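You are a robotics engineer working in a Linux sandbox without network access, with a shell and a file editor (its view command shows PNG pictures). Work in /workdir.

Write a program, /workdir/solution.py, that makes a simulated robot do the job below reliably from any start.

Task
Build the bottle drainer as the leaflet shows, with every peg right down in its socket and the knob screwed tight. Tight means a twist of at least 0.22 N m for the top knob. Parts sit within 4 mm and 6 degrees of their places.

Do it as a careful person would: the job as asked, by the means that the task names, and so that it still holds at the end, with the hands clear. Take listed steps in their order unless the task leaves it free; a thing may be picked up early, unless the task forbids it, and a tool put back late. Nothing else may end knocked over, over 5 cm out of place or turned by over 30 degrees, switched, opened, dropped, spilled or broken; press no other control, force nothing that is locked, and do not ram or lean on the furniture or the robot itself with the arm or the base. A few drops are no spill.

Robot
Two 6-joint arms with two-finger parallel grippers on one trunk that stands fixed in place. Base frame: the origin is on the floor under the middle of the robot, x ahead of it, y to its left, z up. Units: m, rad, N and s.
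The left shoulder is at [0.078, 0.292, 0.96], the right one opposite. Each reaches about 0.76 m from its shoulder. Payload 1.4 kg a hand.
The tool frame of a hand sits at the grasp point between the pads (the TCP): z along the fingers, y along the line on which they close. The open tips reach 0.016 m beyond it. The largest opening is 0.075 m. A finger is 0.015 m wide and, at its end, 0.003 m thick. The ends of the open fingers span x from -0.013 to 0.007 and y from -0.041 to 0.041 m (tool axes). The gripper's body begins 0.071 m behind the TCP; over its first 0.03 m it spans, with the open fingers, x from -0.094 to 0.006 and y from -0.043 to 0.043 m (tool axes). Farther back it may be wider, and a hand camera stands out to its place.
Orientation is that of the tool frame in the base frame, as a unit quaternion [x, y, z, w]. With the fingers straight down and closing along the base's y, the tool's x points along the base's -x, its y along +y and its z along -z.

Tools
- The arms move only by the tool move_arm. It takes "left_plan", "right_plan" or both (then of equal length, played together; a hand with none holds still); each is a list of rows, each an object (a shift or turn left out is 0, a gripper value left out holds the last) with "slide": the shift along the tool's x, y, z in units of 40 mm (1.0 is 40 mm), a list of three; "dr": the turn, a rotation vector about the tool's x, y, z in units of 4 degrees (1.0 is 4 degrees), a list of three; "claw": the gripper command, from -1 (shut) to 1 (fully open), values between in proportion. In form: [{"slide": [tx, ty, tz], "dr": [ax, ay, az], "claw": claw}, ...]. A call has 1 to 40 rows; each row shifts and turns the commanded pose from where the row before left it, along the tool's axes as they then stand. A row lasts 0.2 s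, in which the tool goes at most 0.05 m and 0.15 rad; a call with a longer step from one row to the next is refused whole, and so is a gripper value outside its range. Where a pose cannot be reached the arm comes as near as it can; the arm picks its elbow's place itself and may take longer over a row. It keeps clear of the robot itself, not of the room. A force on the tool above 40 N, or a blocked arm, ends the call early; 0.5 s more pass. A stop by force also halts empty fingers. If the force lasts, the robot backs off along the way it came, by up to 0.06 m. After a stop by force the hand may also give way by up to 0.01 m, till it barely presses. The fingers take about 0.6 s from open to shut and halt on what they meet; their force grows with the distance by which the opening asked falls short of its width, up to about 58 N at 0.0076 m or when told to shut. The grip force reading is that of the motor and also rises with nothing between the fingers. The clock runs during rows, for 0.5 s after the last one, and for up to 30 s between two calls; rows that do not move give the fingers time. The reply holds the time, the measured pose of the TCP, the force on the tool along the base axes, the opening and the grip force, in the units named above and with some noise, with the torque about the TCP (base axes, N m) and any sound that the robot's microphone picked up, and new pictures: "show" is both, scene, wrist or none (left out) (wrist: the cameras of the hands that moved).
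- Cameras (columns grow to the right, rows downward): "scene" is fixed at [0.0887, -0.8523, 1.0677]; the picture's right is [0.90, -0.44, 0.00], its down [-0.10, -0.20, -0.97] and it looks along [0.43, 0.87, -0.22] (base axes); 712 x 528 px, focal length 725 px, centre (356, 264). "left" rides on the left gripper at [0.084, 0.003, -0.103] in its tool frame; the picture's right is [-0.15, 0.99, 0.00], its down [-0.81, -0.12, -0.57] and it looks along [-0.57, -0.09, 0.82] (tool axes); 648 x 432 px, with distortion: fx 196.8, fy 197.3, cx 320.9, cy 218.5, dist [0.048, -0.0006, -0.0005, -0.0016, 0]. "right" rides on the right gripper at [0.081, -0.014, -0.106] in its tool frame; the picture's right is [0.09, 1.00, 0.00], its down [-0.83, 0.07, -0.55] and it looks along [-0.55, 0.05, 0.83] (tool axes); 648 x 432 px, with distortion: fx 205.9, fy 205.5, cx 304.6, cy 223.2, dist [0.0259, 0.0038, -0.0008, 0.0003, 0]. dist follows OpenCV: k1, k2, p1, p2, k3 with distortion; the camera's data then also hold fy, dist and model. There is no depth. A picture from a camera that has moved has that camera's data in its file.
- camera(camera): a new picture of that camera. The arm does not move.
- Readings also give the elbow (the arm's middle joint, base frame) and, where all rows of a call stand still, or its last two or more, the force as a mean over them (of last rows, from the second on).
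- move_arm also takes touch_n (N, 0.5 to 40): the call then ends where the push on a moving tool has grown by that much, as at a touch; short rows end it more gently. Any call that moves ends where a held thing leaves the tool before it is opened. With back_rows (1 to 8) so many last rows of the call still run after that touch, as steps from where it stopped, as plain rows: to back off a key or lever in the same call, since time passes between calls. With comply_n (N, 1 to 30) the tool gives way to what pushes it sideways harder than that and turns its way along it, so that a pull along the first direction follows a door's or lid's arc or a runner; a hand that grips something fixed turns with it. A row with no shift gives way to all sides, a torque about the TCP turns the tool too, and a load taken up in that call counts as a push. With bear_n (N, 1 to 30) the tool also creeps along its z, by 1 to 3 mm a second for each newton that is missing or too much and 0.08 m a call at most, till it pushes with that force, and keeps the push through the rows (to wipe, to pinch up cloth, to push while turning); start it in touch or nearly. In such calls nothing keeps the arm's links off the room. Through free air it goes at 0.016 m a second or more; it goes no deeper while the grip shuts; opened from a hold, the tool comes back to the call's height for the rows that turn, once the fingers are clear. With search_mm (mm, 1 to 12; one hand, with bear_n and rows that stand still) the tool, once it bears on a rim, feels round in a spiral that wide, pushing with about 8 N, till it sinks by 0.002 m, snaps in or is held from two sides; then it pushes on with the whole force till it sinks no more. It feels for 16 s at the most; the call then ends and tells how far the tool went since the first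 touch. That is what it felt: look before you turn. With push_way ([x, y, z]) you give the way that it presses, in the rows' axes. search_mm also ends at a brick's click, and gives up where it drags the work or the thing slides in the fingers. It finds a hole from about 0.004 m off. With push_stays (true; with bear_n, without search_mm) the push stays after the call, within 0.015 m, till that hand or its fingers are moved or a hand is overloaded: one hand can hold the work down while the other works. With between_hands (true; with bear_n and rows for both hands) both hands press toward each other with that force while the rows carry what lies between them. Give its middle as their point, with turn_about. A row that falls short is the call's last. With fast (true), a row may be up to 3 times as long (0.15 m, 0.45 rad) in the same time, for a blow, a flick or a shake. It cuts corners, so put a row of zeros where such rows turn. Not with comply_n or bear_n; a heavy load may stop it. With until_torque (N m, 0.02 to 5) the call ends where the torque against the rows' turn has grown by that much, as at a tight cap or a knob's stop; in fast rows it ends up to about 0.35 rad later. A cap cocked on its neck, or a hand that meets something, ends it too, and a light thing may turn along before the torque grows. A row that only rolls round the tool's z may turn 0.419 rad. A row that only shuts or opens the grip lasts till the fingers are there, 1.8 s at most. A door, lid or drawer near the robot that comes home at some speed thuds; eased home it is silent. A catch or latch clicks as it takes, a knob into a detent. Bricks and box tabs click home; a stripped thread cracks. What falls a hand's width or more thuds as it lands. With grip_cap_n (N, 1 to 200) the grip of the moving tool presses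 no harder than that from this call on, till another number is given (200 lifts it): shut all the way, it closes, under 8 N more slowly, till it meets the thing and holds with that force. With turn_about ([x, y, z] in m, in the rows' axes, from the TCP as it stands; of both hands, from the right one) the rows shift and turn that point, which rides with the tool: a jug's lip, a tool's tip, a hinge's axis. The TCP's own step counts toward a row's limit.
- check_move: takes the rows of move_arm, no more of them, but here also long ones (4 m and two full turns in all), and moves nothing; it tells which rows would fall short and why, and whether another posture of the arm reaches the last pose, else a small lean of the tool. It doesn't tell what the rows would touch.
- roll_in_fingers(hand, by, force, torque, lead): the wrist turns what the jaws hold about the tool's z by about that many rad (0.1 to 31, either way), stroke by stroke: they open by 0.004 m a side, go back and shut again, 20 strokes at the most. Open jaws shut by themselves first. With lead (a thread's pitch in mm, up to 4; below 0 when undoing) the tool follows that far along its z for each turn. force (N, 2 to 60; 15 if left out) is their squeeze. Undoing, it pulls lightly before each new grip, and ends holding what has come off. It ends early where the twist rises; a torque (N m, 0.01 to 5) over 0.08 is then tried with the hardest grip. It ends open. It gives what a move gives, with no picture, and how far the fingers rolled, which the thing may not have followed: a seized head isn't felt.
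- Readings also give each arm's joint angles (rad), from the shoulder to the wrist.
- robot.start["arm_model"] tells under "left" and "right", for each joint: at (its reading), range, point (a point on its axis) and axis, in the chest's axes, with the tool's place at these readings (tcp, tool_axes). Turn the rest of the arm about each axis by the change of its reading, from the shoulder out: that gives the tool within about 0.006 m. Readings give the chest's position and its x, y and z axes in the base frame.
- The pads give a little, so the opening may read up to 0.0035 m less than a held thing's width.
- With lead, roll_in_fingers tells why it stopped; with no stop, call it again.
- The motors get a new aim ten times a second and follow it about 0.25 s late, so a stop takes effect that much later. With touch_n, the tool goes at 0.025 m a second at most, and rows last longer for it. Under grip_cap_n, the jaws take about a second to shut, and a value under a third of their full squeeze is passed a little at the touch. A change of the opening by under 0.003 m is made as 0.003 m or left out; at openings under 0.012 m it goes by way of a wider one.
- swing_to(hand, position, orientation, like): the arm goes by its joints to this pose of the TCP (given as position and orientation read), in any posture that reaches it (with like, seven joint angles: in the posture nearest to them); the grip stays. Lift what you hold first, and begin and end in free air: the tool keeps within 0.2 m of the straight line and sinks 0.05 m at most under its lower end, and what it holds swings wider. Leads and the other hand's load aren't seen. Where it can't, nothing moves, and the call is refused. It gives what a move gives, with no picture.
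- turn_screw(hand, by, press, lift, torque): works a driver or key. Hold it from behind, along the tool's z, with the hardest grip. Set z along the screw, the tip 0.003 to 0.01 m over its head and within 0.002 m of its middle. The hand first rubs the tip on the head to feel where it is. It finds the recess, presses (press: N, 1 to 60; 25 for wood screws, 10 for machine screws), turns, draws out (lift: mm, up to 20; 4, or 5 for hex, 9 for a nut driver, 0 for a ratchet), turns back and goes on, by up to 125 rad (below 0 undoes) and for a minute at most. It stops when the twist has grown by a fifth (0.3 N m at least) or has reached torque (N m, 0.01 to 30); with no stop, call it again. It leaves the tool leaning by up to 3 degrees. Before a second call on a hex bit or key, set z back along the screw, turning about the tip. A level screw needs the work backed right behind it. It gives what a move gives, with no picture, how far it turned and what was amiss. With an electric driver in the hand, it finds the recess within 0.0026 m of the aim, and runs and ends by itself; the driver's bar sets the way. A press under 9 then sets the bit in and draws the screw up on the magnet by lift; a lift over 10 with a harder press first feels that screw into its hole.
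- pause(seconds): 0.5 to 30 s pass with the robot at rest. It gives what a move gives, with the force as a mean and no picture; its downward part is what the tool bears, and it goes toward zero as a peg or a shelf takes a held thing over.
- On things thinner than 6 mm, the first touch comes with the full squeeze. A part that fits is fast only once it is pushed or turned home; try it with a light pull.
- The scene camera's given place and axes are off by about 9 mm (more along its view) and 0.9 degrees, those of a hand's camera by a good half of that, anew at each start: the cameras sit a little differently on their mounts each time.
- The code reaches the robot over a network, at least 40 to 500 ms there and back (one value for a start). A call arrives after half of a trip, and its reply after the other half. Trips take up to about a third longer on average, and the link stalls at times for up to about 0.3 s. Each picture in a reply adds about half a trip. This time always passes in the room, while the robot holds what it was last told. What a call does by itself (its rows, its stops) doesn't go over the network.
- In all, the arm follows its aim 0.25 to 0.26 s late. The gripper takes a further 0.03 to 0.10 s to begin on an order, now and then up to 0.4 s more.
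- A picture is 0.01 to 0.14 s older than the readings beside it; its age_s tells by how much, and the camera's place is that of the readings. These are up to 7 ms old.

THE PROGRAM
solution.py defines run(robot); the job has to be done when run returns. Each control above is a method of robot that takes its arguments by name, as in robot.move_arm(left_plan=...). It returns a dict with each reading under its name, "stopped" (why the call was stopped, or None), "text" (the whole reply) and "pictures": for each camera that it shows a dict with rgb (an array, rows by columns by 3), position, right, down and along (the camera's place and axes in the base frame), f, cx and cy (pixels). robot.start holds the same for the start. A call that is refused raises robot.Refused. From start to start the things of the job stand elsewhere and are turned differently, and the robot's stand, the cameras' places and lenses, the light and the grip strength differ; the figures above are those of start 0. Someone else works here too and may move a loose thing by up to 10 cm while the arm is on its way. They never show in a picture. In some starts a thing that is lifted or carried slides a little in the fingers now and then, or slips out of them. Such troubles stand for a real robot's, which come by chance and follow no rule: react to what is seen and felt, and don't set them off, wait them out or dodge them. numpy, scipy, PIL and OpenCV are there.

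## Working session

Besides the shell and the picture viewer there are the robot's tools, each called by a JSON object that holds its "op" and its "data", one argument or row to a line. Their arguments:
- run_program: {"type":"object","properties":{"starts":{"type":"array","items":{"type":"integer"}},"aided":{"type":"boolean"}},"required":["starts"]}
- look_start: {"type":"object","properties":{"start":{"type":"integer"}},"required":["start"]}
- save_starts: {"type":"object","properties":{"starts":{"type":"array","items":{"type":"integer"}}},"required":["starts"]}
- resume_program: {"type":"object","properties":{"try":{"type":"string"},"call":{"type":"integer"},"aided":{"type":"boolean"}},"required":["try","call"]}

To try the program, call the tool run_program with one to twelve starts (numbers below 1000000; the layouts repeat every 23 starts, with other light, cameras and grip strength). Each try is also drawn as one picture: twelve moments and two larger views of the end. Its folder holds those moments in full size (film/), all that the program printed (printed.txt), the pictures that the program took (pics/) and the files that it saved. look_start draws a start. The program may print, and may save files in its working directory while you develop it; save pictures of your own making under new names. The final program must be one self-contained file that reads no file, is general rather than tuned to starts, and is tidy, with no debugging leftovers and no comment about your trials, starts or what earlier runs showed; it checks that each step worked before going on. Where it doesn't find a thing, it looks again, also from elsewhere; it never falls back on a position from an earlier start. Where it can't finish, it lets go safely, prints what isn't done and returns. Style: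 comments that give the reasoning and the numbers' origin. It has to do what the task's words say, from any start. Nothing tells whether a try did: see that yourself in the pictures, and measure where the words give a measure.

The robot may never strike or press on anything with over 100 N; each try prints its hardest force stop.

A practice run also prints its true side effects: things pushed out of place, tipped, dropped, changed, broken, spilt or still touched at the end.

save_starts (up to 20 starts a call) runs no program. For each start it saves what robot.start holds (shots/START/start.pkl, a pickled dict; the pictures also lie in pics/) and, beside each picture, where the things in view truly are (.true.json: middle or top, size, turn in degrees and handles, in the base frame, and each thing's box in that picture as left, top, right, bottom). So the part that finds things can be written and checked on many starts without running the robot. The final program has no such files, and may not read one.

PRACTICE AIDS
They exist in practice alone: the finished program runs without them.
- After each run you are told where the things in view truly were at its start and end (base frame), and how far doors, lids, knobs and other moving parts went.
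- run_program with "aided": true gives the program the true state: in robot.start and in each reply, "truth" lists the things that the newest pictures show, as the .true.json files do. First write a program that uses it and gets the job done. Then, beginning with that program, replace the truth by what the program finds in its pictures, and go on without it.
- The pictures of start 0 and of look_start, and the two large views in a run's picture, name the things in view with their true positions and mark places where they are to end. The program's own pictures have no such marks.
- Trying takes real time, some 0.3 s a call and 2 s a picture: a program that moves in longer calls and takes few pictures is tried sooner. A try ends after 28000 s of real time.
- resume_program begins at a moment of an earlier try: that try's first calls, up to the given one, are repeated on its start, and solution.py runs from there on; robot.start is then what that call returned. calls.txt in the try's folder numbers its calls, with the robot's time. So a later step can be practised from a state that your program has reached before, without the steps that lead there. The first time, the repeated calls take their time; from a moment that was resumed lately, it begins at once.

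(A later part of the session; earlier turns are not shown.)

View /workdir/dev/a.jpg

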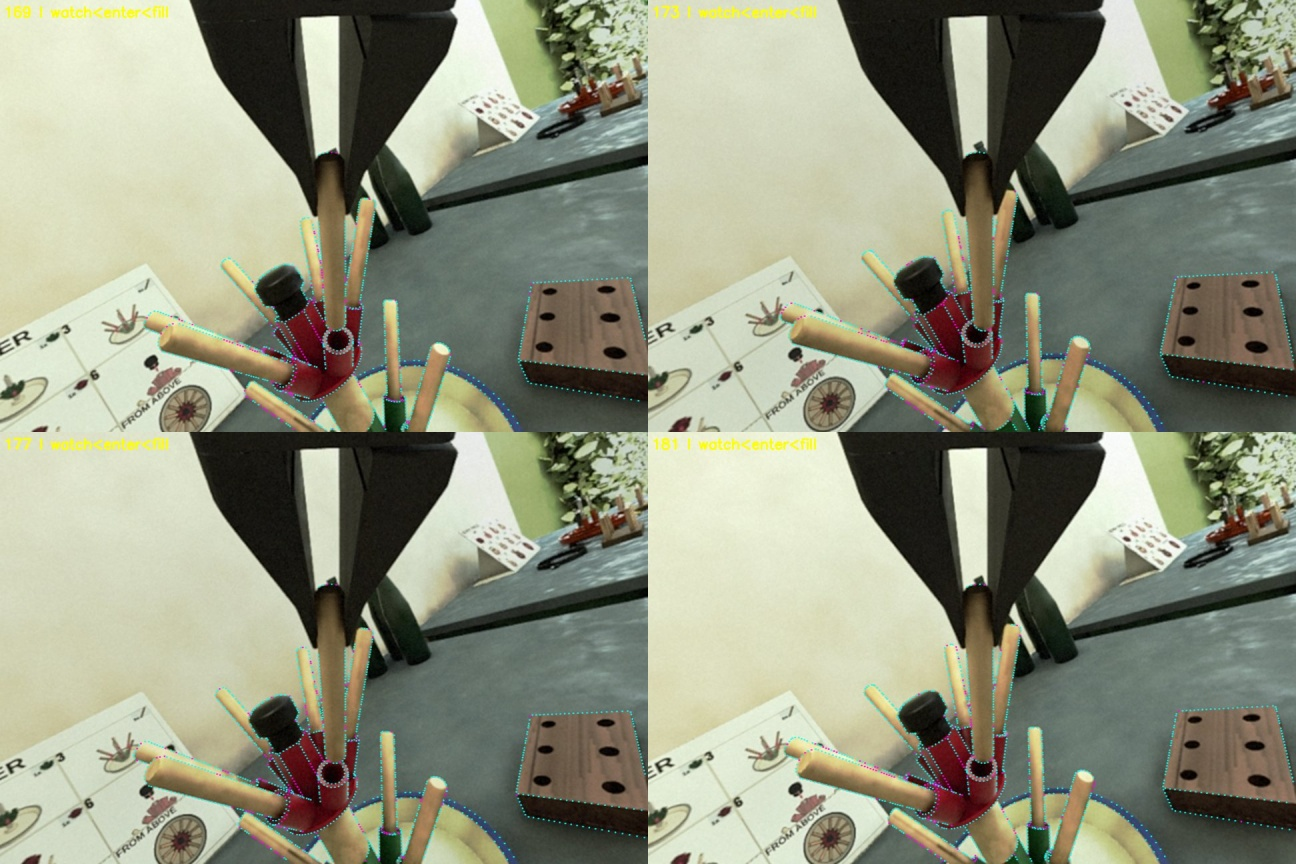

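```bash
cd /workdir; ls; ls src; wc -l src/*; cat src/60_scene.py
```

```text
dev
old
pics
runs
shots
solution.py
src
start0
10_geom.py
20_shape.py
30_parts.py
40_view.py
50_kin.py
55_bodies.py
60_scene.py
70_arm.py
75_space.py
80_job.py
85_handle.py
88_turn.py
90_main.py
   118 src/10_geom.py
   136 src/20_shape.py
   151 src/30_parts.py
   218 src/40_view.py
   146 src/50_kin.py
   256 src/55_bodies.py
   364 src/60_scene.py
   173 src/70_arm.py
   117 src/75_space.py
   145 src/80_job.py
   361 src/85_handle.py
   218 src/88_turn.py
   263 src/90_main.py
  2666 total
# ---------------------------------------------------------------- finding and following things

WORK_REACH = 0.82       # no part farther than this from both shoulders can be taken
STANDING = spread(60, 0.15, 0.05, 12)       # on the table, anywhere near
IN_RACK = spread(0.3, 0.3, 0.5, 0)
SLID = np.r_[mm(4, 0.3, 4), np.array([1.5, 8, 1.5]) * DEG]      # between the pads, in the tool's axes
GRIPPED = np.r_[mm(0.5, 0.5, 0.3), np.array([0.6, 2, 0.6]) * DEG]


def colour_masks(view, grey):
    """Which pixels have which material's colour, judged against the grey of the table.

    Taking ratios to the table removes the camera's colour cast and the strength of the light.
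    """
    r, g, b = np.moveaxis(np.log((view.smooth + 10) / (grey + 10)), 2, 0)
    light, warm = (r + g + b) / 3, r - b
    plain = (np.abs(warm) < 0.3) & (np.abs(r - g) < 0.2) & (np.abs(b - g) < 0.25)
    wood = (warm > 0.22) & (r - g > 0.03) & (r - g < 0.6) & (g - b > 0.1)
    return {'red hub': r - g > 0.65, 'green hub': (g - r > 0.22) & (g - b > 0.12),
            'dish': plain & (light > 0.35), 'knob': plain & (light < -0.45),
            'rack': wood & (light > -1.0), 'peg': wood & (light > -0.4), 'spacer': wood & (light > -0.5),
            'table': plain & (np.abs(warm) < 0.18) & (light > -0.7) & (light < 0.3)}


def templates(thing):
    """The ways a thing may stand, each with points inside it and points on the table around it."""
    name, ring = thing.name, Shape.ring(12)
    if name == 'dish':
        return [(T, np.vstack([0.05 * ring, 0.095 * ring]) + 0.02 * EZ, 0.14 * ring + 0.02 * EZ)
                for T in hinge(2, heading(thing.local) + np.array([0, -20, 20] if thing.parent else [0]) * DEG)]
    if name == 'rack':
        top = np.array([mm(x, y, 28) for x in (0, -36, 36) for y in (0, -56, -28, 28, 56)])
        around = np.clip(ring * 0.12, mm(-62, -82, 0), mm(62, 82, 0)) + 0.014 * EZ
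        return [(T, apply(T, top), apply(T, around)) for T in hinge(2, np.arange(0, 360, 15) * DEG)]
    core = SHAPES[name].balls[:, :3]
    if name in MOUTHS:
        return [(T, apply(T, core), 0.07 * ring + 0.02 * EZ) for T in hinge(2, np.arange(0, 60, 15) * DEG)]
    core = np.vstack([core, *(p + 0.009 * ring[::3] for p in core)])
    return [(np.eye(4), core, 0.034 * ring + 0.015 * EZ)]


def enough(thing):
    """The share of its edges that a thing shows at the least; a hub's own faces differ little in shade."""
    return 0.34 if thing.name in MOUTHS else 0.47


def askew(hub):
    """How far a hub is turned against the post's hexagon."""
    return wrap(heading(hub.in_parent()), 60 * DEG)


class Scene:
    """The things of the job and where they are believed to be."""

    def __init__(self):
        self.belief = Belief()
        self.table = Table(self.belief)
        names = ['dish', 'green hub', 'red hub', 'spacer', 'knob'] + ['rack'] * 2 + ['peg'] * 12
        self.things = [Thing(self.table, name) for name in names]
        self.dish, self.green, self.red, self.spacer, self.knob = self.things[:5]
        self.racks, self.pegs = self.things[5:7], self.things[7:]
        for k, peg in enumerate(self.pegs):
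            peg.put(self.racks[k // 6], RACK_HOLES[k % 6], IN_RACK)
        self.cameras, self.surveyed = [], False
        x, y = np.mgrid[0.17:0.88:0.006, -0.72:0.72:0.006].reshape(2, -1)
        self.cells = np.c_[x, y, 0 * x][np.hypot(x - 0.06, np.abs(y) - 0.3) < WORK_REACH]

    def known(self):
        return [t for t in self.things if t.base]

    def standing(self):
        return [t for t in self.things if t.parent is self.table]

    def save(self):
        return self.belief.save(), [(t.parent, t.local, t.lost) for t in self.things]

    def restore(self, saved):
        self.belief.restore(saved[0])
        for thing, state in zip(self.things, saved[1]):
            thing.parent, thing.local, thing.lost = state

    def located(self, thing):
        return thing.base is not None and not self.root(thing).lost

    def group(self, thing):
        return [t for t in self.things if t.rides_on(thing)]

    def hiders(self, view):
        """All that can block a camera's view."""
        other = next(c for c in self.cameras if c is not view.camera)
        limbs = [Limb(other.hand, k, shape) for k, shape in [*LINKS.items(), (6, other.shape)]]
        return [view.camera.hand, other.hand, *limbs, *self.known()]

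    def fit(self, view, things, span):
        return Fit(self.belief, view, things, self.hiders(view), span)

    def in_view(self, view, things):
        if not things:
            return []
        return [t for t, seen in zip(things, Outline(view, things, self.hiders(view)).seen) if seen > 3]

    def follow(self, view, span=35):
        """Corrects the belief by a picture, and notes in the view how well each thing shows in it."""
        things, before = self.in_view(view, self.known()), self.belief.save()
        view.report = {}
        while things:
            fit = self.fit(view, things, span)
            view.report.update(zip(things, zip(fit.hits, fit.seen, fit.whole)))
            # What isn't where it should be must not pull the rest off.
            there = [t for t in things if self.support(view, t) > 0.3 and self.support(view, self.root(t)) > 0.33]
            if len(there) == len(things) and fit.score > 0.4:
                break
            self.belief.restore(before)
            things = there if len(there) < len(things) else []
        view.fitted, after, left_out = things, self.belief.save(), [t for t in view.report if t not in things]
        if things and left_out:     # they were judged by a fit that went wrong, so they are judged again
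            fit = self.fit(view, left_out, 0)
            view.report.update(zip(left_out, zip(fit.hits, fit.seen, fit.whole)))
            self.belief.restore(after)

    def second_try(self, view, before, things, loosen, span=35):
        """Fits a view again from an earlier belief with more doubt; keeps that if these things fit much better."""
        def merit():
            hits, seen, _ = sum((view.report[t] for t in things if t in view.fitted), np.zeros(3))
            return np.array([hits, hits / max(seen, 4)])

        first, notes, to_beat = self.belief.save(), (view.report, view.fitted), 1.08 * merit() + [3, 0]
        self.belief.restore(before)
        loosen()
        self.follow(view, span)
        better = all(merit() > to_beat) or merit()[0] > 1.5 * to_beat[0] + 50
        log(1, '   second try', len(things), better, merit(), to_beat)
        if not better:
            self.belief.restore(first)
            view.report, view.fitted = notes

    def likeliest(self, view, thing, choices, put, span):
        """Puts a thing in each of several ways, and keeps the one that fits the picture best."""
        before, results = self.save(), []
        for choice in choices:
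            put(choice)
            fit = self.fit(view, self.group(thing), span)
            results.append((fit.hits.sum() - 0.3 * fit.seen.sum(), self.save(), fit))
            self.restore(before)
        log(1, '   likeliest', thing.name, [round(t[0]) for t in results])
        _, after, fit = max(results, key=lambda result: result[0])
        self.restore(after)
        return fit

    def find_spin(self, view, spins):
        """Finds by about which of these angles the dish has turned.

        The angles compare fairly only from the right place, so a first round serves to find that.
        """
        dish, before = self.dish, self.save()
        yaw, place = heading(dish.in_parent()), dish.pose()[:3, 3]
        for _ in range(2):
            self.restore(before)
            dish.local = shift((place - dish.pose()[:3, 3]) * [1, 1, 0]) @ dish.local
            fit = self.likeliest(view, dish, spins, lambda spin: dish.face(yaw + spin, 5 * DEG), 15)
            place = dish.pose()[:3, 3]
        return fit

    def find_tip(self, view, peg):
        """Finds how far a peg that is held over a hub has pivoted between the pads.

        The edge of its tip is easily mistaken for the socket's, so this goes by where the wood's
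        colour gives way to green, to red or to the dark of the hole.
        """
        pivots = np.arange(-14, 14, 0.4) * DEG
        T = inv(view.camera.pose()) @ peg.parent.pose() @ hinge(1, pivots) @ peg.in_parent()
        tips = np.c_[5 * MM * unit(inv(T)[:, :3, 3] * [1, 1, 0]), np.ones(len(T))]
        colour = np.log(sample(view.smooth, view.project((T @ tips[..., None])[:, :3, 0])) + 10)
        r, g, b = (colour - np.median(colour[:12], axis=0)).T
        wood = (r - g > -0.2) & (r - g < 0.35) & (r + g + b > -3)
        pivot = pivots[np.cumsum(wood - 0.5).argmax()]
        log(1, '   tip', round(pivot / DEG, 1))
        if abs(pivot) > 1.5 * DEG and pivot < pivots[-1]:
            peg.put(peg.parent, turn(pivot * EY) @ peg.in_parent(), GRIPPED, pivot=np.zeros(3))

    @staticmethod
    def root(thing):
        return Scene.root(thing.parent) if isinstance(thing.parent, Thing) else thing

    def hubs_on(self, thing):
        return [hub for hub in (self.red, self.green) if hub.parent is thing]

    def disturb(self, thing, by):
        """Allows for a touch having moved what bears a thing, by about so many millimetres and degrees.

        The heavy dish doesn't turn at a touch. Its hubs do, on the hexagon, and the upper one more easily.
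        """
        root = self.root(thing)
        root.loosen(spread(by, 0, 0, by * (root is not self.dish)))
        for hub, turned in zip(self.hubs_on(root), (4, 2)):
            hub.loosen(spread(0.2, 0, 0.2, turned))

    def tally(self, view, thing):
        return np.sum([view.report.get(t, (0, 0, 0)) for t in self.group(thing)], axis=0)

    def support(self, view, thing):
        """The share of a thing's expected edges, and of those of what it bears, that the view has."""
        hits, seen, _ = self.tally(view, thing)
        return hits / max(seen, 4)

    def shows(self, view, thing, least=None):
        """True if the view shows the thing where it is believed to be, False if not, None if it can't tell."""
        _, seen, whole = self.tally(view, thing)
        if seen < 12 or seen < min(0.4 * whole, 80):
            return None
        return bool(self.support(view, thing) > (least or enough(thing)))

    def update(self, view):
        """Follows the known things in a picture and searches it for those that are missing."""
        standing = self.standing()
        for thing in standing:
            thing.loosen(spread(0.2, 0, 0, 0.1))       # so that an early error doesn't stay for good
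        before = self.belief.save()
        self.follow(view)
        found, expected, _ = sum((self.tally(view, t) for t in standing), np.zeros(3))
        if found < 0.55 * expected:
            self.second_try(view, before, self.things, view.camera.hand.loosen, 90)
        for thing in standing:
            if self.shows(view, thing) is not None:
                thing.lost = not self.shows(view, thing, 0.3)
        self.search(view, [t for t in self.things if not t.parent and t.name != 'peg'
                           or t in standing and (t.lost or self.shows(view, t) is False)])

    def unexplained(self, view, skip):
        """Colour masks of the picture, and a mask of what no hand and no known thing covers."""
        to_camera = inv(view.camera.pose())
        px = np.mgrid[0:view.size[0]:3, 0:view.size[1]:3].T + 1.0
        rays = np.dstack([(px - view.centre) / view.f, np.ones(px.shape[:2])])
        solids = merge(h.shape.placed(to_camera @ h.pose(), 3 * MM) for h in self.hiders(view) if h not in skip)
        free = ~hidden(2 * rays.reshape(-1, 3), solids).reshape(px.shape[:2])
        free = cv2.resize(free.astype(np.uint8), tuple(view.size), interpolation=cv2.INTER_NEAREST) & view.valid
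        cells = self.cells[::7]
        cells = cells[(np.abs(cells[:, 0] - 0.55) < 0.22) & (np.abs(cells[:, 1]) < 0.55)]
        px = view.project(apply(to_camera @ self.table.pose(), cells))
        px = px[sample(free, px) > 0]
        grey = np.median(sample(view.smooth, px) if len(px) > 20 else view.smooth.reshape(-1, 3), axis=0)
        return colour_masks(view, grey), free

    def candidates(self, view, name, masks, free, ways):
        """The poses at which the colours suggest such a thing: a few at each of the likeliest places."""
        to_camera = inv(view.camera.pose()) @ self.table.pose()
        layers = (np.dstack([masks[name], masks['table'], free]) & free[..., None]).astype(np.float32)

        def share(cells, points):
            return sample(layers, view.project(apply(to_camera, cells[:, None] + points))).mean(1).T

        scores = np.zeros((len(ways), len(self.cells)))
        for score, (_, core, around) in zip(scores, ways):
            i = share(self.cells, core[::len(core) // 4])[0] > 0.35
            (inner, _, shown), (outer, table, open_) = share(self.cells[i], core), share(self.cells[i], around)
            score[i] = inner / np.maximum(shown, 0.7) - outer / np.maximum(open_, 0.3) - (table < 0.15)
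        for _ in range(4):
            near = norm(self.cells - self.cells[scores.max(0).argmax()]) < norm(ways[0][2]).min()
            local = scores * near
            for k in np.argsort(-local.max(1))[:6]:
                if local[k].max() > max(0.4, local.max() - 0.25):
                    yield local[k].max(), shift(self.cells[local[k].argmax()]) @ ways[k][0]
            scores[:, near] = 0

    def find(self, view, thing, masks, free):
        """Searches a picture for a thing by its colour, and accepts it if its outline fits there too."""
        group, before, best = self.group(thing), self.save(), None
        guesses = list(self.candidates(view, thing.name, masks, free, templates(thing)))
        if self.hubs_on(thing):     # they hide much of its colour, and it may only have turned
            guesses += [(0.6, T) for T in thing.in_parent() @ hinge(2, np.arange(-24, 25, 12) * DEG)]
        for colour, T in guesses:
            thing.put(self.table, T, STANDING)
            for hub in self.hubs_on(thing):
                hub.face(heading(hub.in_parent()) - askew(hub), 3 * DEG)
            fit = self.fit(view, group, span=12 if thing is self.dish else 8)
            merit = fit.score + 0.2 * colour
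            shown = fit.seen.sum() > max(10, 0.65 * Outline(view, group, []).seen.sum(), 0.35 * fit.whole.sum())
            log(2, '   cand', thing.name, T[:2, 3], round(colour, 2), round(fit.score, 2), fit.seen.sum().round(), shown)
            if shown and fit.score > enough(thing) + 0.07 and (best is None or merit > best[0]):
                best = merit, self.save(), fit
            self.restore(before)
        if best:
            _, after, fit = best
            self.restore(after)
            if self.hubs_on(thing):     # only the pegs tell one sixth of a turn from the next
                fit = self.find_spin(view, np.arange(0, 360, 60) * DEG)
            thing.lost = False
            view.report.update(zip(group, zip(fit.hits, fit.seen, fit.whole)))
            log(1, '   found', thing.name, thing.pose()[:2, 3], round(fit.score, 2))
        return bool(best)

    def search(self, view, wanted):
        """Looks for these things in a picture, the large ones first."""
        wanted, masks = sorted(wanted, key=lambda t: list(SHAPES).index(t.name)), None
        for thing in list(wanted):
            masks = masks or self.unexplained(view, [t for t in self.things if self.root(t) in wanted])
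            if self.find(view, thing, *masks):
                wanted.remove(thing)
                masks = None

    def ridges(self, view):
        """A function that tells, for rows of points along rods, how far this view speaks for or against each.

        A wooden rod is a pale ridge whose colour differs in the same way from that on both its sides.
        """
        masks, free = self.unexplained(view, [self.dish, *self.racks])
        colour, to_camera = np.log(view.smooth + 10), inv(view.camera.pose())
        layers = np.dstack([masks['peg'] | masks['dish'], free]).astype(np.float32)

        def rate(points, radius):
            X = apply(to_camera, points)
            beside = (radius + 5 * MM) * unit(np.cross(X[:, :1], X[:, -1:]))
            px = view.project(X)
            a, b = (sample(colour, px) - sample(colour, view.project(X + way * beside)) for way in (-1, 1))
            pale, shown = np.moveaxis(sample(layers, px), 2, 0)
            return shown * (pale * np.maximum((a * b).sum(2), 0) / (norm(a) * norm(b) + 0.015) - 0.4)
        return rate

    def find_fallen(self, view, thing, ratings, around):
        """Finds a rod that may lie or lean in any way: draws poses, and draws again around the best of them."""
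        radius, length = RODS[thing.name] * self.table.scale
        stations = np.r_[-0.6, 0.6, np.linspace(-0.45, 0.45, 7)][:, None] * length
        weights = np.r_[-1, -1, np.ones(7)] / 5        # so that one clear view of it gives 1
        solids, n = merge(t.shape.placed(t.pose()) for t in self.known()), 10000
        best, floor = np.zeros((0, 2, 3)), self.table.height
        for _ in range(12):
            far, high, steep = DICE.uniform(size=(3, n, 1))
            middle = np.c_[around[:2] + 0.13 * far * DICE.normal(size=(n, 2)), floor + radius + 0.2 * high ** 6]
            fresh = np.stack([middle, DICE.normal(size=(n, 3)) * np.c_[np.ones((n, 2)), 5 * steep ** 5]], axis=1)
            near = np.repeat(best, 60, axis=0)
            near += DICE.normal(size=near.shape) * DICE.uniform(size=(len(near), 1, 1)) ** 2 * [[0.02], [0.25]]
            rods = np.vstack([best, near, fresh])
            rods[:, 1] = unit(rods[:, 1])
            points = rods[:, :1] + stations * rods[:, 1:]
            score = sum(rate(points, radius) for rate in ratings) @ weights
            top = np.argsort(-score)[:3000]
            inner = points[top, 2:]
            room = np.minimum(gaps(np.pad(inner, ((0, 0), (0, 0), (0, 1))), solids, 0.02), inner[..., 2] - floor)
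            top = top[room.min(1) > radius - 3 * MM][:150]
            best = rods[top]
        log(1, '   fallen', len(ratings), score[top[0]].round(2), best[0, 0], best[0, 1])
        if score[top[0]] < 1.9:
            return
        before, (middle, axis) = self.save(), best[0]
        axis = axis * np.sign(axis[2])
        R = rot(np.arctan2(axis[1], axis[0]) * EZ) @ rot(angle(EZ, axis) * EY)
        doubt = spread(3, 3, 4, 4) * max(1, (middle[2] - floor) / 0.025)    # more where no ground fixes its height
        thing.put(self.table, pose(R, middle - axis * length / 2 - floor * EZ), doubt, middle - floor * EZ)
        fit = self.fit(view, [thing], 6)
        log(1, '   fallen fit', round(fit.score, 2), round(fit.seen.sum()), thing.middle, thing.pose()[:3, 2])
        if fit.score < 0.6 or fit.seen.sum() < 25:
            self.restore(before)
        elif norm((middle - self.dish.pose()[:3, 3])[:2]) < RIM * self.table.scale:
            thing.pass_to(self.dish)

    def refit(self, view, rod):
        """Fits a fallen rod afresh to a close view; it was found from afar, and may be some millimetres off."""
        def alone():
            rod.loosen(spread(4, 4, 4, 4), apply(inv(rod.parent.pose()), rod.middle))
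            self.fit(view, [rod], 15)

        self.second_try(view, self.belief.save(), [rod], alone)
```

```bash
cd /workdir; cat src/85_handle.py
```

```text
# ---------------------------------------------------------------- taking and fitting parts

WAYS = np.arange(30, 390, 15) * DEG     # the ways round a part; every fourth has the pads on a hexagon's flats

# How each part is taken: the height of the grasp point, its width there, its weight in N, and the
# least, best and greatest pitch of the hand against its axis. A pitched hand lets the post pass
# the gripper's body and gives the camera a view from the side.
Grip = collections.namedtuple('Grip', 'height width weight pitches')
GRIPS = {'peg': Grip(99 * MM, 13 * MM, 0.15, (10, 20, 70)),
         'spacer': Grip(45 * MM, 32 * MM, 0.3, (30, 45, 65)),
         'knob': Grip(24 * MM, 35 * MM, 0.3, (15, 35, 70)),
         'dish': Grip(178 * MM, 16 * MM, 0.0, (25, 40, 70)),
         **{name: Grip(48 * MM, 28 * MM, 1.8, (30, 50, 65)) for name in MOUTHS}}
SLACK = 15 * MM         # how much wider than a part the fingers open
ABOVE = 45 * MM         # from this far above its grasp the hand comes straight down
ASIDE = mm(0, 0, 0, -2, 2)      # by try: later ones probe along the line of sight, where pictures tell least
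LIFTS = np.array([shift(z * EZ) for z in (0, ABOVE / 2, ABOVE)])


class Seat:
    """Where a part belongs: its pose on the parent, and how far above that it first meets the parent."""

    def __init__(self, name, parent, local, entry):
        self.name, self.parent, self.local, self.entry = name, parent, local, entry
        self.period = 4 if name in MOUTHS else 1        # of the ways round, every so many fit
        self.sweep = 5 if name == 'knob' and entry else 0       # and by so many it is then turned in
        self.rest = entry * (name == 'knob')            # how proud it still is when it is let go
        self.part, self.checked, self.repairs = None, False, 0

    @property
    def allowed(self):
        """How proud its part may look.

        4 mm are allowed, and the pictures tell it to about 1 mm. A peg is easily pushed once more,
        so it is judged strictly at first.
        """
        return self.rest + mm(1.8, 2.8, 3.6)[min(2, self.repairs + (self.name != 'peg'))]

    def pose(self, level):
        """The part's pose at this height above where it first meets the parent."""
        return rigid(self.parent.pose() @ self.local @ shift(self.entry * EZ)) @ shift(level * EZ)

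    @property
    def depth(self):
        return self.entry * norm(self.parent.pose()[:3, 0])

    def offset(self, thing):
        """Where a part's foot is, seen from where it first meets the parent."""
        return apply(inv(self.pose(0)), thing.pose()[:3, 3])

    def way(self, thing):
        return heading(inv(self.pose(0)) @ thing.pose())

    def hand(self, thing, level, way=None):
        """The pose of the hand that has its part at this level, turned this way round or as it is."""
        return self.pose(level) @ turn((self.way(thing) if way is None else way) * EZ) @ inv(thing.in_parent())

    def put(self, thing, way, proud):
        """Takes a part to be in this seat. A peg can lean in a rack's wide hole, or while it isn't deep."""
        self.part, self.checked = thing, False
        thing.put(self.parent, self.local @ pose(rot(way * EZ), proud * EZ), np.zeros(6))
        lean = 3 if self.parent.name == 'rack' else 0.7 + 0.15 * proud / MM * (thing.name == 'peg')
        sigma = spread(0.3, 4 if self.entry else 0.15, lean, 2.5 * (thing.name in MOUTHS))
        thing.belief.loosen(thing.at, adjoint(pose(self.local[:3, :3])) * sigma)

    def receive(self, thing):
        way = self.way(thing)
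        self.put(thing, way - wrap(way, 60 * DEG), self.rest)

    @property
    def proud(self):
        """How far its part is from being right down."""
        return self.offset(self.part)[2] + self.depth

    def push(self, force):
        T = self.pose(0)
        return wrench(-force * T[:3, 2], T[:3, 3])

    def costs(self, space, grips):
        """For each grip (the hand's pose on the part), turned in 24 steps, how hard it is to fit the part."""
        levels = np.array([self.pose(z) for z in (0, 30 * MM, -min(self.depth, 42 * MM))])
        cost = space.cost(levels @ hinge(2, WAYS - WAYS[0])[:, None] @ grips[:, None, None])
        return np.max([np.roll(cost, k, 1) for k in range(self.sweep + 1)], axis=0)


Option = collections.namedtuple('Option', 'cost arm thing grip seat')


class Fitter(Crew):
    """Takes parts and fits them to their seats."""

    def __init__(self, robot):
        super().__init__(robot)
        self.tries = 0      # how often the held part has been offered to a seat
        self.over = None    # the seat that it last left or was brought to

    def opening(self, name):
        return GRIPS[name].width * self.table.scale + SLACK

    def grips(self, thing):
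        """The hand's poses on a part, by kind and by way round, and what speaks against each."""
        height, width, _, (least, best, most) = GRIPS[thing.name]
        if thing.lying:
            # The fingers' corners, 15 mm beyond the TCP and 7 mm beside it, stay 3 mm above the ground.
            pitch, deep = np.r_[-70:-20:10, 40:120:10][:, None], width / 2 * self.table.scale - 3 * MM
            short = 15 * MM - (deep - 7 * MM * np.abs(np.cos(pitch * DEG))) / np.abs(np.sin(pitch * DEG))
            against = 2.0 * (pitch < 0)     # the camera would see the part end on
        else:
            # Holding a broad part with only the fingers' ends gains some reach. So does each degree
            # of pitch, 2 mm, till at 55 to 60 degrees the camera comes down to the table by a low part.
            pitches = [*range(least, most + 1, 5), *((53, 54, 56, 57, 58) if height < 30 * MM else ())]
            pitch, short = np.array(list(itertools.product(
                pitches, mm(0, 9, 14, 16) if width > 20 * MM else (0,)))).T[..., None]
            against = ((pitch - best) / 30) ** 2 + (short / (10 * MM)) ** 4
        poses = shift(height * self.table.scale * EZ) @ slant(WAYS, pitch * DEG)
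        poses[..., 3] -= short[..., None] * poses[..., 2]
        askew = {'dish': (0, np.inf, np.inf, np.inf), **dict.fromkeys(MOUTHS, (0, 0.7, np.inf, 0.7))}
        return poses, against + np.resize(askew.get(thing.name, 0), len(WAYS))

    def taking(self, arm, thing, ignore=()):
        """How hard each grip is to reach on a thing where it is."""
        grips, against = self.grips(thing)
        space = Space(self.scene, arm, self.opening(thing.name), [thing, *ignore], alone=True)
        return against + space.cost(LIFTS @ rigid(thing.pose()) @ grips[:, :, None])

    def options(self, things, seats, ignore=()):
        """For each seat, the easiest way to bring one of these things to it."""
        grips, best = self.grips(things[0])[0], {}
        for arm in self.arms:
            taking = np.array([self.taking(arm, thing, ignore) for thing in things])
            space = Space(self.scene, arm, self.opening(things[0].name), [*things, *ignore], alone=True)
            for seat in seats if np.isfinite(taking.min()) else ():
                fitting = seat.costs(space, grips[:, 0]).reshape(len(grips), -1, seat.period).min(1)
                cost = taking + np.tile(fitting, len(WAYS) // seat.period) + 0.3 * self.parked(arm)
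                k, i, j = np.unravel_index(cost.argmin(), cost.shape)
                if seat not in best or cost.min() < best[seat].cost:
                    best[seat] = Option(cost.min(), arm, things[k], grips[i, j], seat)
        return [best.get(seat, Option(np.inf, None, None, None, seat)) for seat in seats]

    def grasp(self, arm, thing, grip, way_in=EZ):
        """Comes down on a thing, guided by the hand's camera, and shuts the fingers on it."""
        def hand_at(lift):
            return shift(lift * way_in) @ rigid(thing.pose()) @ grip

        self.park(self.other(arm))
        self.go(arm, arm.hand.solve(hand_at(ABOVE)), self.opening(thing.name))
        self.confirm(arm, thing, hand_at)
        arm.way_out = arm.hand.pose()
        arm.slide(hand_at(0), free=True)
        self.close_in(arm, thing, hand_at)

    def confirm(self, arm, thing, hand_at):
        """Checks by a new picture that a thing is still where its grasp was planned."""
        planned = hand_at(0)
        view = self.look(arm)
        if thing.lying:
            self.scene.refit(view, thing)
        there = self.scene.located(thing) and self.scene.shows(view, thing, 0.45 if thing.lying else 0.3) is not False
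        moved = norm((hand_at(0) - planned)[:3, 3]) > 10 * MM or norm(rotvec(hand_at(0) @ inv(planned))) > 0.2
        if not there and not moved and (thing.lying or thing.parent in self.scene.racks and not thing.parent.lost):
            thing.fall()
        if moved or not there:
            raise Trouble(f'the {thing.name} is not where it was')

    def close_in(self, arm, thing, hand_at):
        """Shuts the fingers once a picture shows them to stand right."""
        for tries_left in range(4, -1, -1):
            self.confirm(arm, thing, hand_at)
            log(1, '   at grasp', ((inv(hand_at(0)) @ arm.hand.pose())[:3, 3] * 1e3).round(1))
            off = norm((hand_at(0) - arm.hand.pose())[:3, 3])
            # Friction leaves the hand some millimetres off; by far more only if something is in its way.
            if not (tries_left and 3.5 * MM < off < 20 * MM):
                break
            arm.slide(hand_at(12 * MM), free=True)
            arm.slide(hand_at(0), free=True)
        if off <= 3.5 * MM:
            if thing.lying:     # down to the ground, to have as much as can be between the pads
                arm.slide(hand_at(-4 * MM), 2 * MM)
            arm.jaws(0)
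            log(1, '   shut', arm.hand.gap, round(GRIPS[thing.name].width * self.table.scale, 4))
        if not self.holds(arm, thing):
            if thing.lying:
                thing.fall()
            raise Trouble(f'the fingers did not get hold of the {thing.name}')

    def holds(self, arm, thing):
        # The pads give by up to 3.5 mm, and a hub is 4 mm wider over its corners.
        return abs(arm.hand.gap - GRIPS[thing.name].width * self.table.scale) < 5 * MM

    def take(self, arm, thing, grip, way_in=EZ):
        """Grasps a part, which from then on rides on the hand."""
        self.grasp(arm, thing, grip, way_in)
        root = self.scene.root(thing)
        self.tries, self.over = int(thing.lying), Seat(thing.name, thing.parent, thing.in_parent(), 0)
        thing.pass_to(arm.hand)
        # Shutting fingers bring a part to their middle and set its axis along their pads.
        T, point = thing.local, GRIPS[thing.name].height * self.table.scale * EZ
        R = swing(T[:3, 2], T[:3, 2] * [1, 0, 1]) @ T[:3, :3]
        if thing.name in MOUTHS:
            R = R @ rot(wrap(np.arctan2(R[1, 1], R[1, 0]), 60 * DEG) * EZ)
        thing.local = pose(R, apply(T, point) * [1, 0, 1] - R @ point)
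        self.doubt(thing, GRIPPED)
        if root is not thing:
            self.scene.disturb(root, 2)
        arm.bear(GRIPS[thing.name].weight * self.table.scale ** 3)

    def lift(self, arm, thing, height=ABOVE):
        arm.way_out = shift(height * EZ) @ arm.hand.pose()
        self.back_off(arm)
        self.watch(arm, thing)

    def doubt(self, thing, sigma):
        """Allows for a held part having moved between the pads; a hub can also roll from flats to corners."""
        thing.loosen(sigma, pivot=np.zeros(3))
        if thing.name in MOUTHS:
            self.scene.belief.loosen(thing.at, 5 * sigma[3] * np.r_[0, 0, 0, thing.in_parent()[:3, 2]][:, None])

    def watch(self, arm, thing, over=None):
        """Looks how a part sits in the fingers, and at whatever else is in view."""
        if not self.holds(arm, thing):
            raise Trouble(f'the {thing.name} slipped out of the fingers')
        self.doubt(thing, 0.3 * GRIPPED * [1, 1, 1, 1, 2.5 if thing.name == 'peg' and self.tries < 2 else 1, 1])
        view, was = arm.view(), thing.in_parent()
        if over in (self.scene.green, self.scene.red) and self.tries < 2:
            self.scene.find_tip(view, thing)
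        before = self.scene.belief.save()
        self.look(arm, view)
        if thing.name in MOUTHS or self.tries < 2:
            self.scene.second_try(view, before, [thing], lambda: self.doubt(thing, SLID))
        # Only a hub has edges enough for one camera to tell how it has slid.
        now = thing.in_parent()
        along = (inv(now) - inv(was))[2, 3]
        slid = thing.name not in MOUTHS and (abs(along) > 2.5 * MM or angle(now[:3, 2], was[:3, 2]) > 4 * DEG)
        if self.tries < 2 and (slid or self.scene.shows(view, thing, 0.3) is False):
            thing.put(arm.hand, was, GRIPPED, pivot=np.zeros(3))
            self.tries = 1
            raise Trouble(f'the {thing.name} may have slid in the fingers')

    def cross_check(self, arm, thing):
        """Shows a held part to the other hand's camera, midway between the arms.

        Its own hand's camera lies in the plane in which it slides and pivots, and so hardly sees how.
        """
        other, was = self.other(arm), thing.in_parent()
        x, z, pitch = np.array(list(itertools.product((0.3, 0.36, 0.42), (0.92, 1.0, 1.08, 1.16), (20, 35, 50)))).T
        poses = slant(arm.side * 50 * DEG, pitch * DEG)
        poses[:, :3, 3] = np.c_[x, 0 * x, z]
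        self.park(other)
        cost = Space(self.scene, arm).cost(poses[:, None], 29 * MM) + 3 * z
        self.go(arm, arm.hand.solve(poses[cost.argmin()]))
        self.go(other, Space(self.scene, other).viewpoint(other.camera, thing.middle, 0.22, 25 * DEG))

        def pivoted(angle_):
            thing.put(arm.hand, turn(angle_ * EY) @ was, np.zeros(6))
            self.doubt(thing, SLID)

        self.doubt(thing, SLID)
        fit = self.scene.likeliest(self.look(other), thing, np.arange(-30, 31, 10) * DEG, pivoted, 15)
        log(1, '   crossed', round(fit.score, 2), round(fit.seen.sum()), ((thing.in_parent() @ inv(was))[:3, 3] * 1e3).round(1), (rotvec(thing.in_parent() @ inv(was)) / DEG).round(1))
        if fit.score < enough(thing):
            thing.put(arm.hand, was, GRIPPED, pivot=np.zeros(3))
        self.look(arm)

    def enter(self, arm, thing, seat):
        """Brings a held part over its seat, lines it up by eye and leads it in.

        The arm comes to rest a millimetre or two off, by chance. So the part goes down in small steps:
        the first ones teach the arm its lag, and each of the last is another chance at a light force.
        """
        def hand_at(level, twist=0.0):
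            return seat.hand(thing, level, way + twist) @ shift(aside)

        def sinks(level, twist=0.0):
            arm.slide(hand_at(level, twist), 2.5 * MM)
            log(1, '   in', (seat.offset(thing) * 1e3).round(1), (rotvec(inv(seat.pose(0) @ turn(way * EZ)) @ rigid(thing.pose())) / DEG).round(1), arm.force)
            return seat.offset(thing)[2] < level + 4.5 * MM and norm(seat.offset(thing)[:2]) < 6 * MM

        space = Space(self.scene, arm, self.opening(thing.name), [thing], alone=True)
        cost = seat.costs(space, inv(thing.in_parent())[None])[0, ::seat.period]
        way, aside = WAYS[cost.argmin() * seat.period] - WAYS[0], ASIDE[self.tries % len(ASIDE)] * EX
        self.over = seat
        self.park(self.other(arm))
        self.go(arm, arm.hand.solve(hand_at(30 * MM)))
        self.watch(arm, thing)
        log(1, '   at 30', (seat.offset(thing) * 1e3).round(1))
        if seat.entry and not self.scene.located(seat.parent) or norm(seat.offset(thing) - 30 * MM * EZ) > 20 * MM:
            raise Trouble(f'the {seat.parent.name} is not where it was')
        arm.way_out = hand_at(30 * MM)
        arm.slide(hand_at(10 * MM), 4 * MM, free=True)
        self.watch(arm, thing, seat.parent)
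        log(1, '   at 10', (seat.offset(thing) * 1e3).round(1))
        for level in mm(7, 4.5, 2.5, 1.5, 1):
            arm.slide(hand_at(level), 2.5 * MM, free=level > 2 * MM)
            log(1, '   near', (seat.offset(thing) * 1e3).round(1))
            if level < 3 * MM and norm(seat.offset(thing)[:2]) < 1.3 * MM + norm(aside):
                break
        if seat.entry > 10 * MM:
            self.scene.disturb(seat.parent, 1)
            if not [sinks(level) for level in mm(-2.5, -4, -5.5, -8)][-1]:
                raise Trouble(f'the {thing.name} did not go in')
        if thing.name in MOUTHS and seat.entry:
            taper = (HEX_TOP - POST) * self.table.scale
            for twist in (0, 0, 4, -4, 8, -8, 13, -13, 19, -19):
                if sinks(taper - 10 * MM, twist * DEG):
                    return
                sinks(taper + 10 * MM)
                self.watch(arm, thing)
            raise Trouble(f'the {thing.name} does not pass onto the hexagon')

    def press_home(self, arm, thing, seat):
        """Pushes a peg in, harder and harder, till it is down."""
        # Aiming 3 mm ahead adds up to 8 N; from about 30 N on the peg slides between the pads.
        force, way = 4, seat.way(thing)
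        while force < 26:
            before = seat.offset(thing)[2]
            arm.slide(seat.hand(thing, before - 3 * MM, way), MM, wrenches=seat.push(force))
            *aside, level = seat.offset(thing)
            log(1, '   push', force, (seat.offset(thing) * 1e3).round(1), round(seat.depth * 1e3, 1), (arm.force @ seat.pose(0)[:3, :3]).round(1))
            if np.hypot(*aside) > 12 * MM or force < 15 and level < -seat.depth - 8 * MM:
                raise Trouble('the peg has missed its socket')
            # Under a hard push, the arm's give makes the peg seem up to 4 mm deeper than it is.
            if force >= 10 and before - MM < level < -seat.depth or force >= 19 and level < -seat.depth - 4 * MM:
                return
            force += 3 * (level > before - 5 * MM)

    def lower(self, arm, thing, seat):
        """Leads a part down the post as far as the open hand has room."""
        poses = np.array([seat.hand(thing, -z) for z in np.linspace(min(30 * MM, seat.depth), seat.depth, 50)])
        q, space = arm.hand.solve(poses), Space(self.scene, arm, self.opening(thing.name), [thing])
        barred = (arm.hand.leeway(q) < 0.03) | ~(space.clearance(np.nan_to_num(q)) > 4 * MM)
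        arm.slide(poses[max(0, np.argmax(np.r_[barred, True]) - 1)])
        log(1, '   lowered', (seat.offset(thing) * 1e3).round(1), round(seat.depth * 1e3, 1), arm.force)

    def release(self, arm, thing, seat):
        """Lets a part go in its seat, looks how it has settled, and draws the hand off it."""
        arm.way_out = shift(max(ABOVE, -20 * MM - seat.offset(thing)[2]) * seat.pose(0)[:3, 2]) @ arm.hand.pose()
        arm.bear(0)
        seat.receive(thing)
        arm.jaws(self.opening(thing.name))
        self.scene.disturb(thing, 1.5)
        view = self.look(arm)
        compare(self)
        seat.checked = not seat.entry or self.gauge(view, seat) < seat.allowed
        self.back_off(arm)

    def gauge(self, view, seat):
        """How far a view shows a part to be from right down; inf if it isn't there, NaN if the view can't tell."""
        thing, before = seat.part, self.scene.save()
        way = seat.way(thing)
        # A peg's sides fit at any depth, and only its end tells, so each depth is tried.
        for deepest in sorted({SOCKET, max(SOCKET, seat.entry)}):
            fit = self.scene.likeliest(view, thing, np.arange(0, deepest, 5 * MM), lambda z: seat.put(thing, way, z), 8)
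            doubt = np.sqrt(np.trace(self.scene.belief.P[thing.at, thing.at][:3, :3]))
            log(1, '   proud', round(seat.proud * 1e3, 1), round(fit.score, 2), round(fit.seen.sum()), round(doubt * 1e3, 1))
            if fit.score > (0.47 if thing.name == 'peg' else 0.33) and doubt < 1.5 * MM:
                return seat.proud
        self.scene.restore(before)
        # Where there is no such part, chance gives up to a quarter of its edges.
        return np.inf if fit.seen.sum() > 15 and fit.score < 0.3 else np.nan
```

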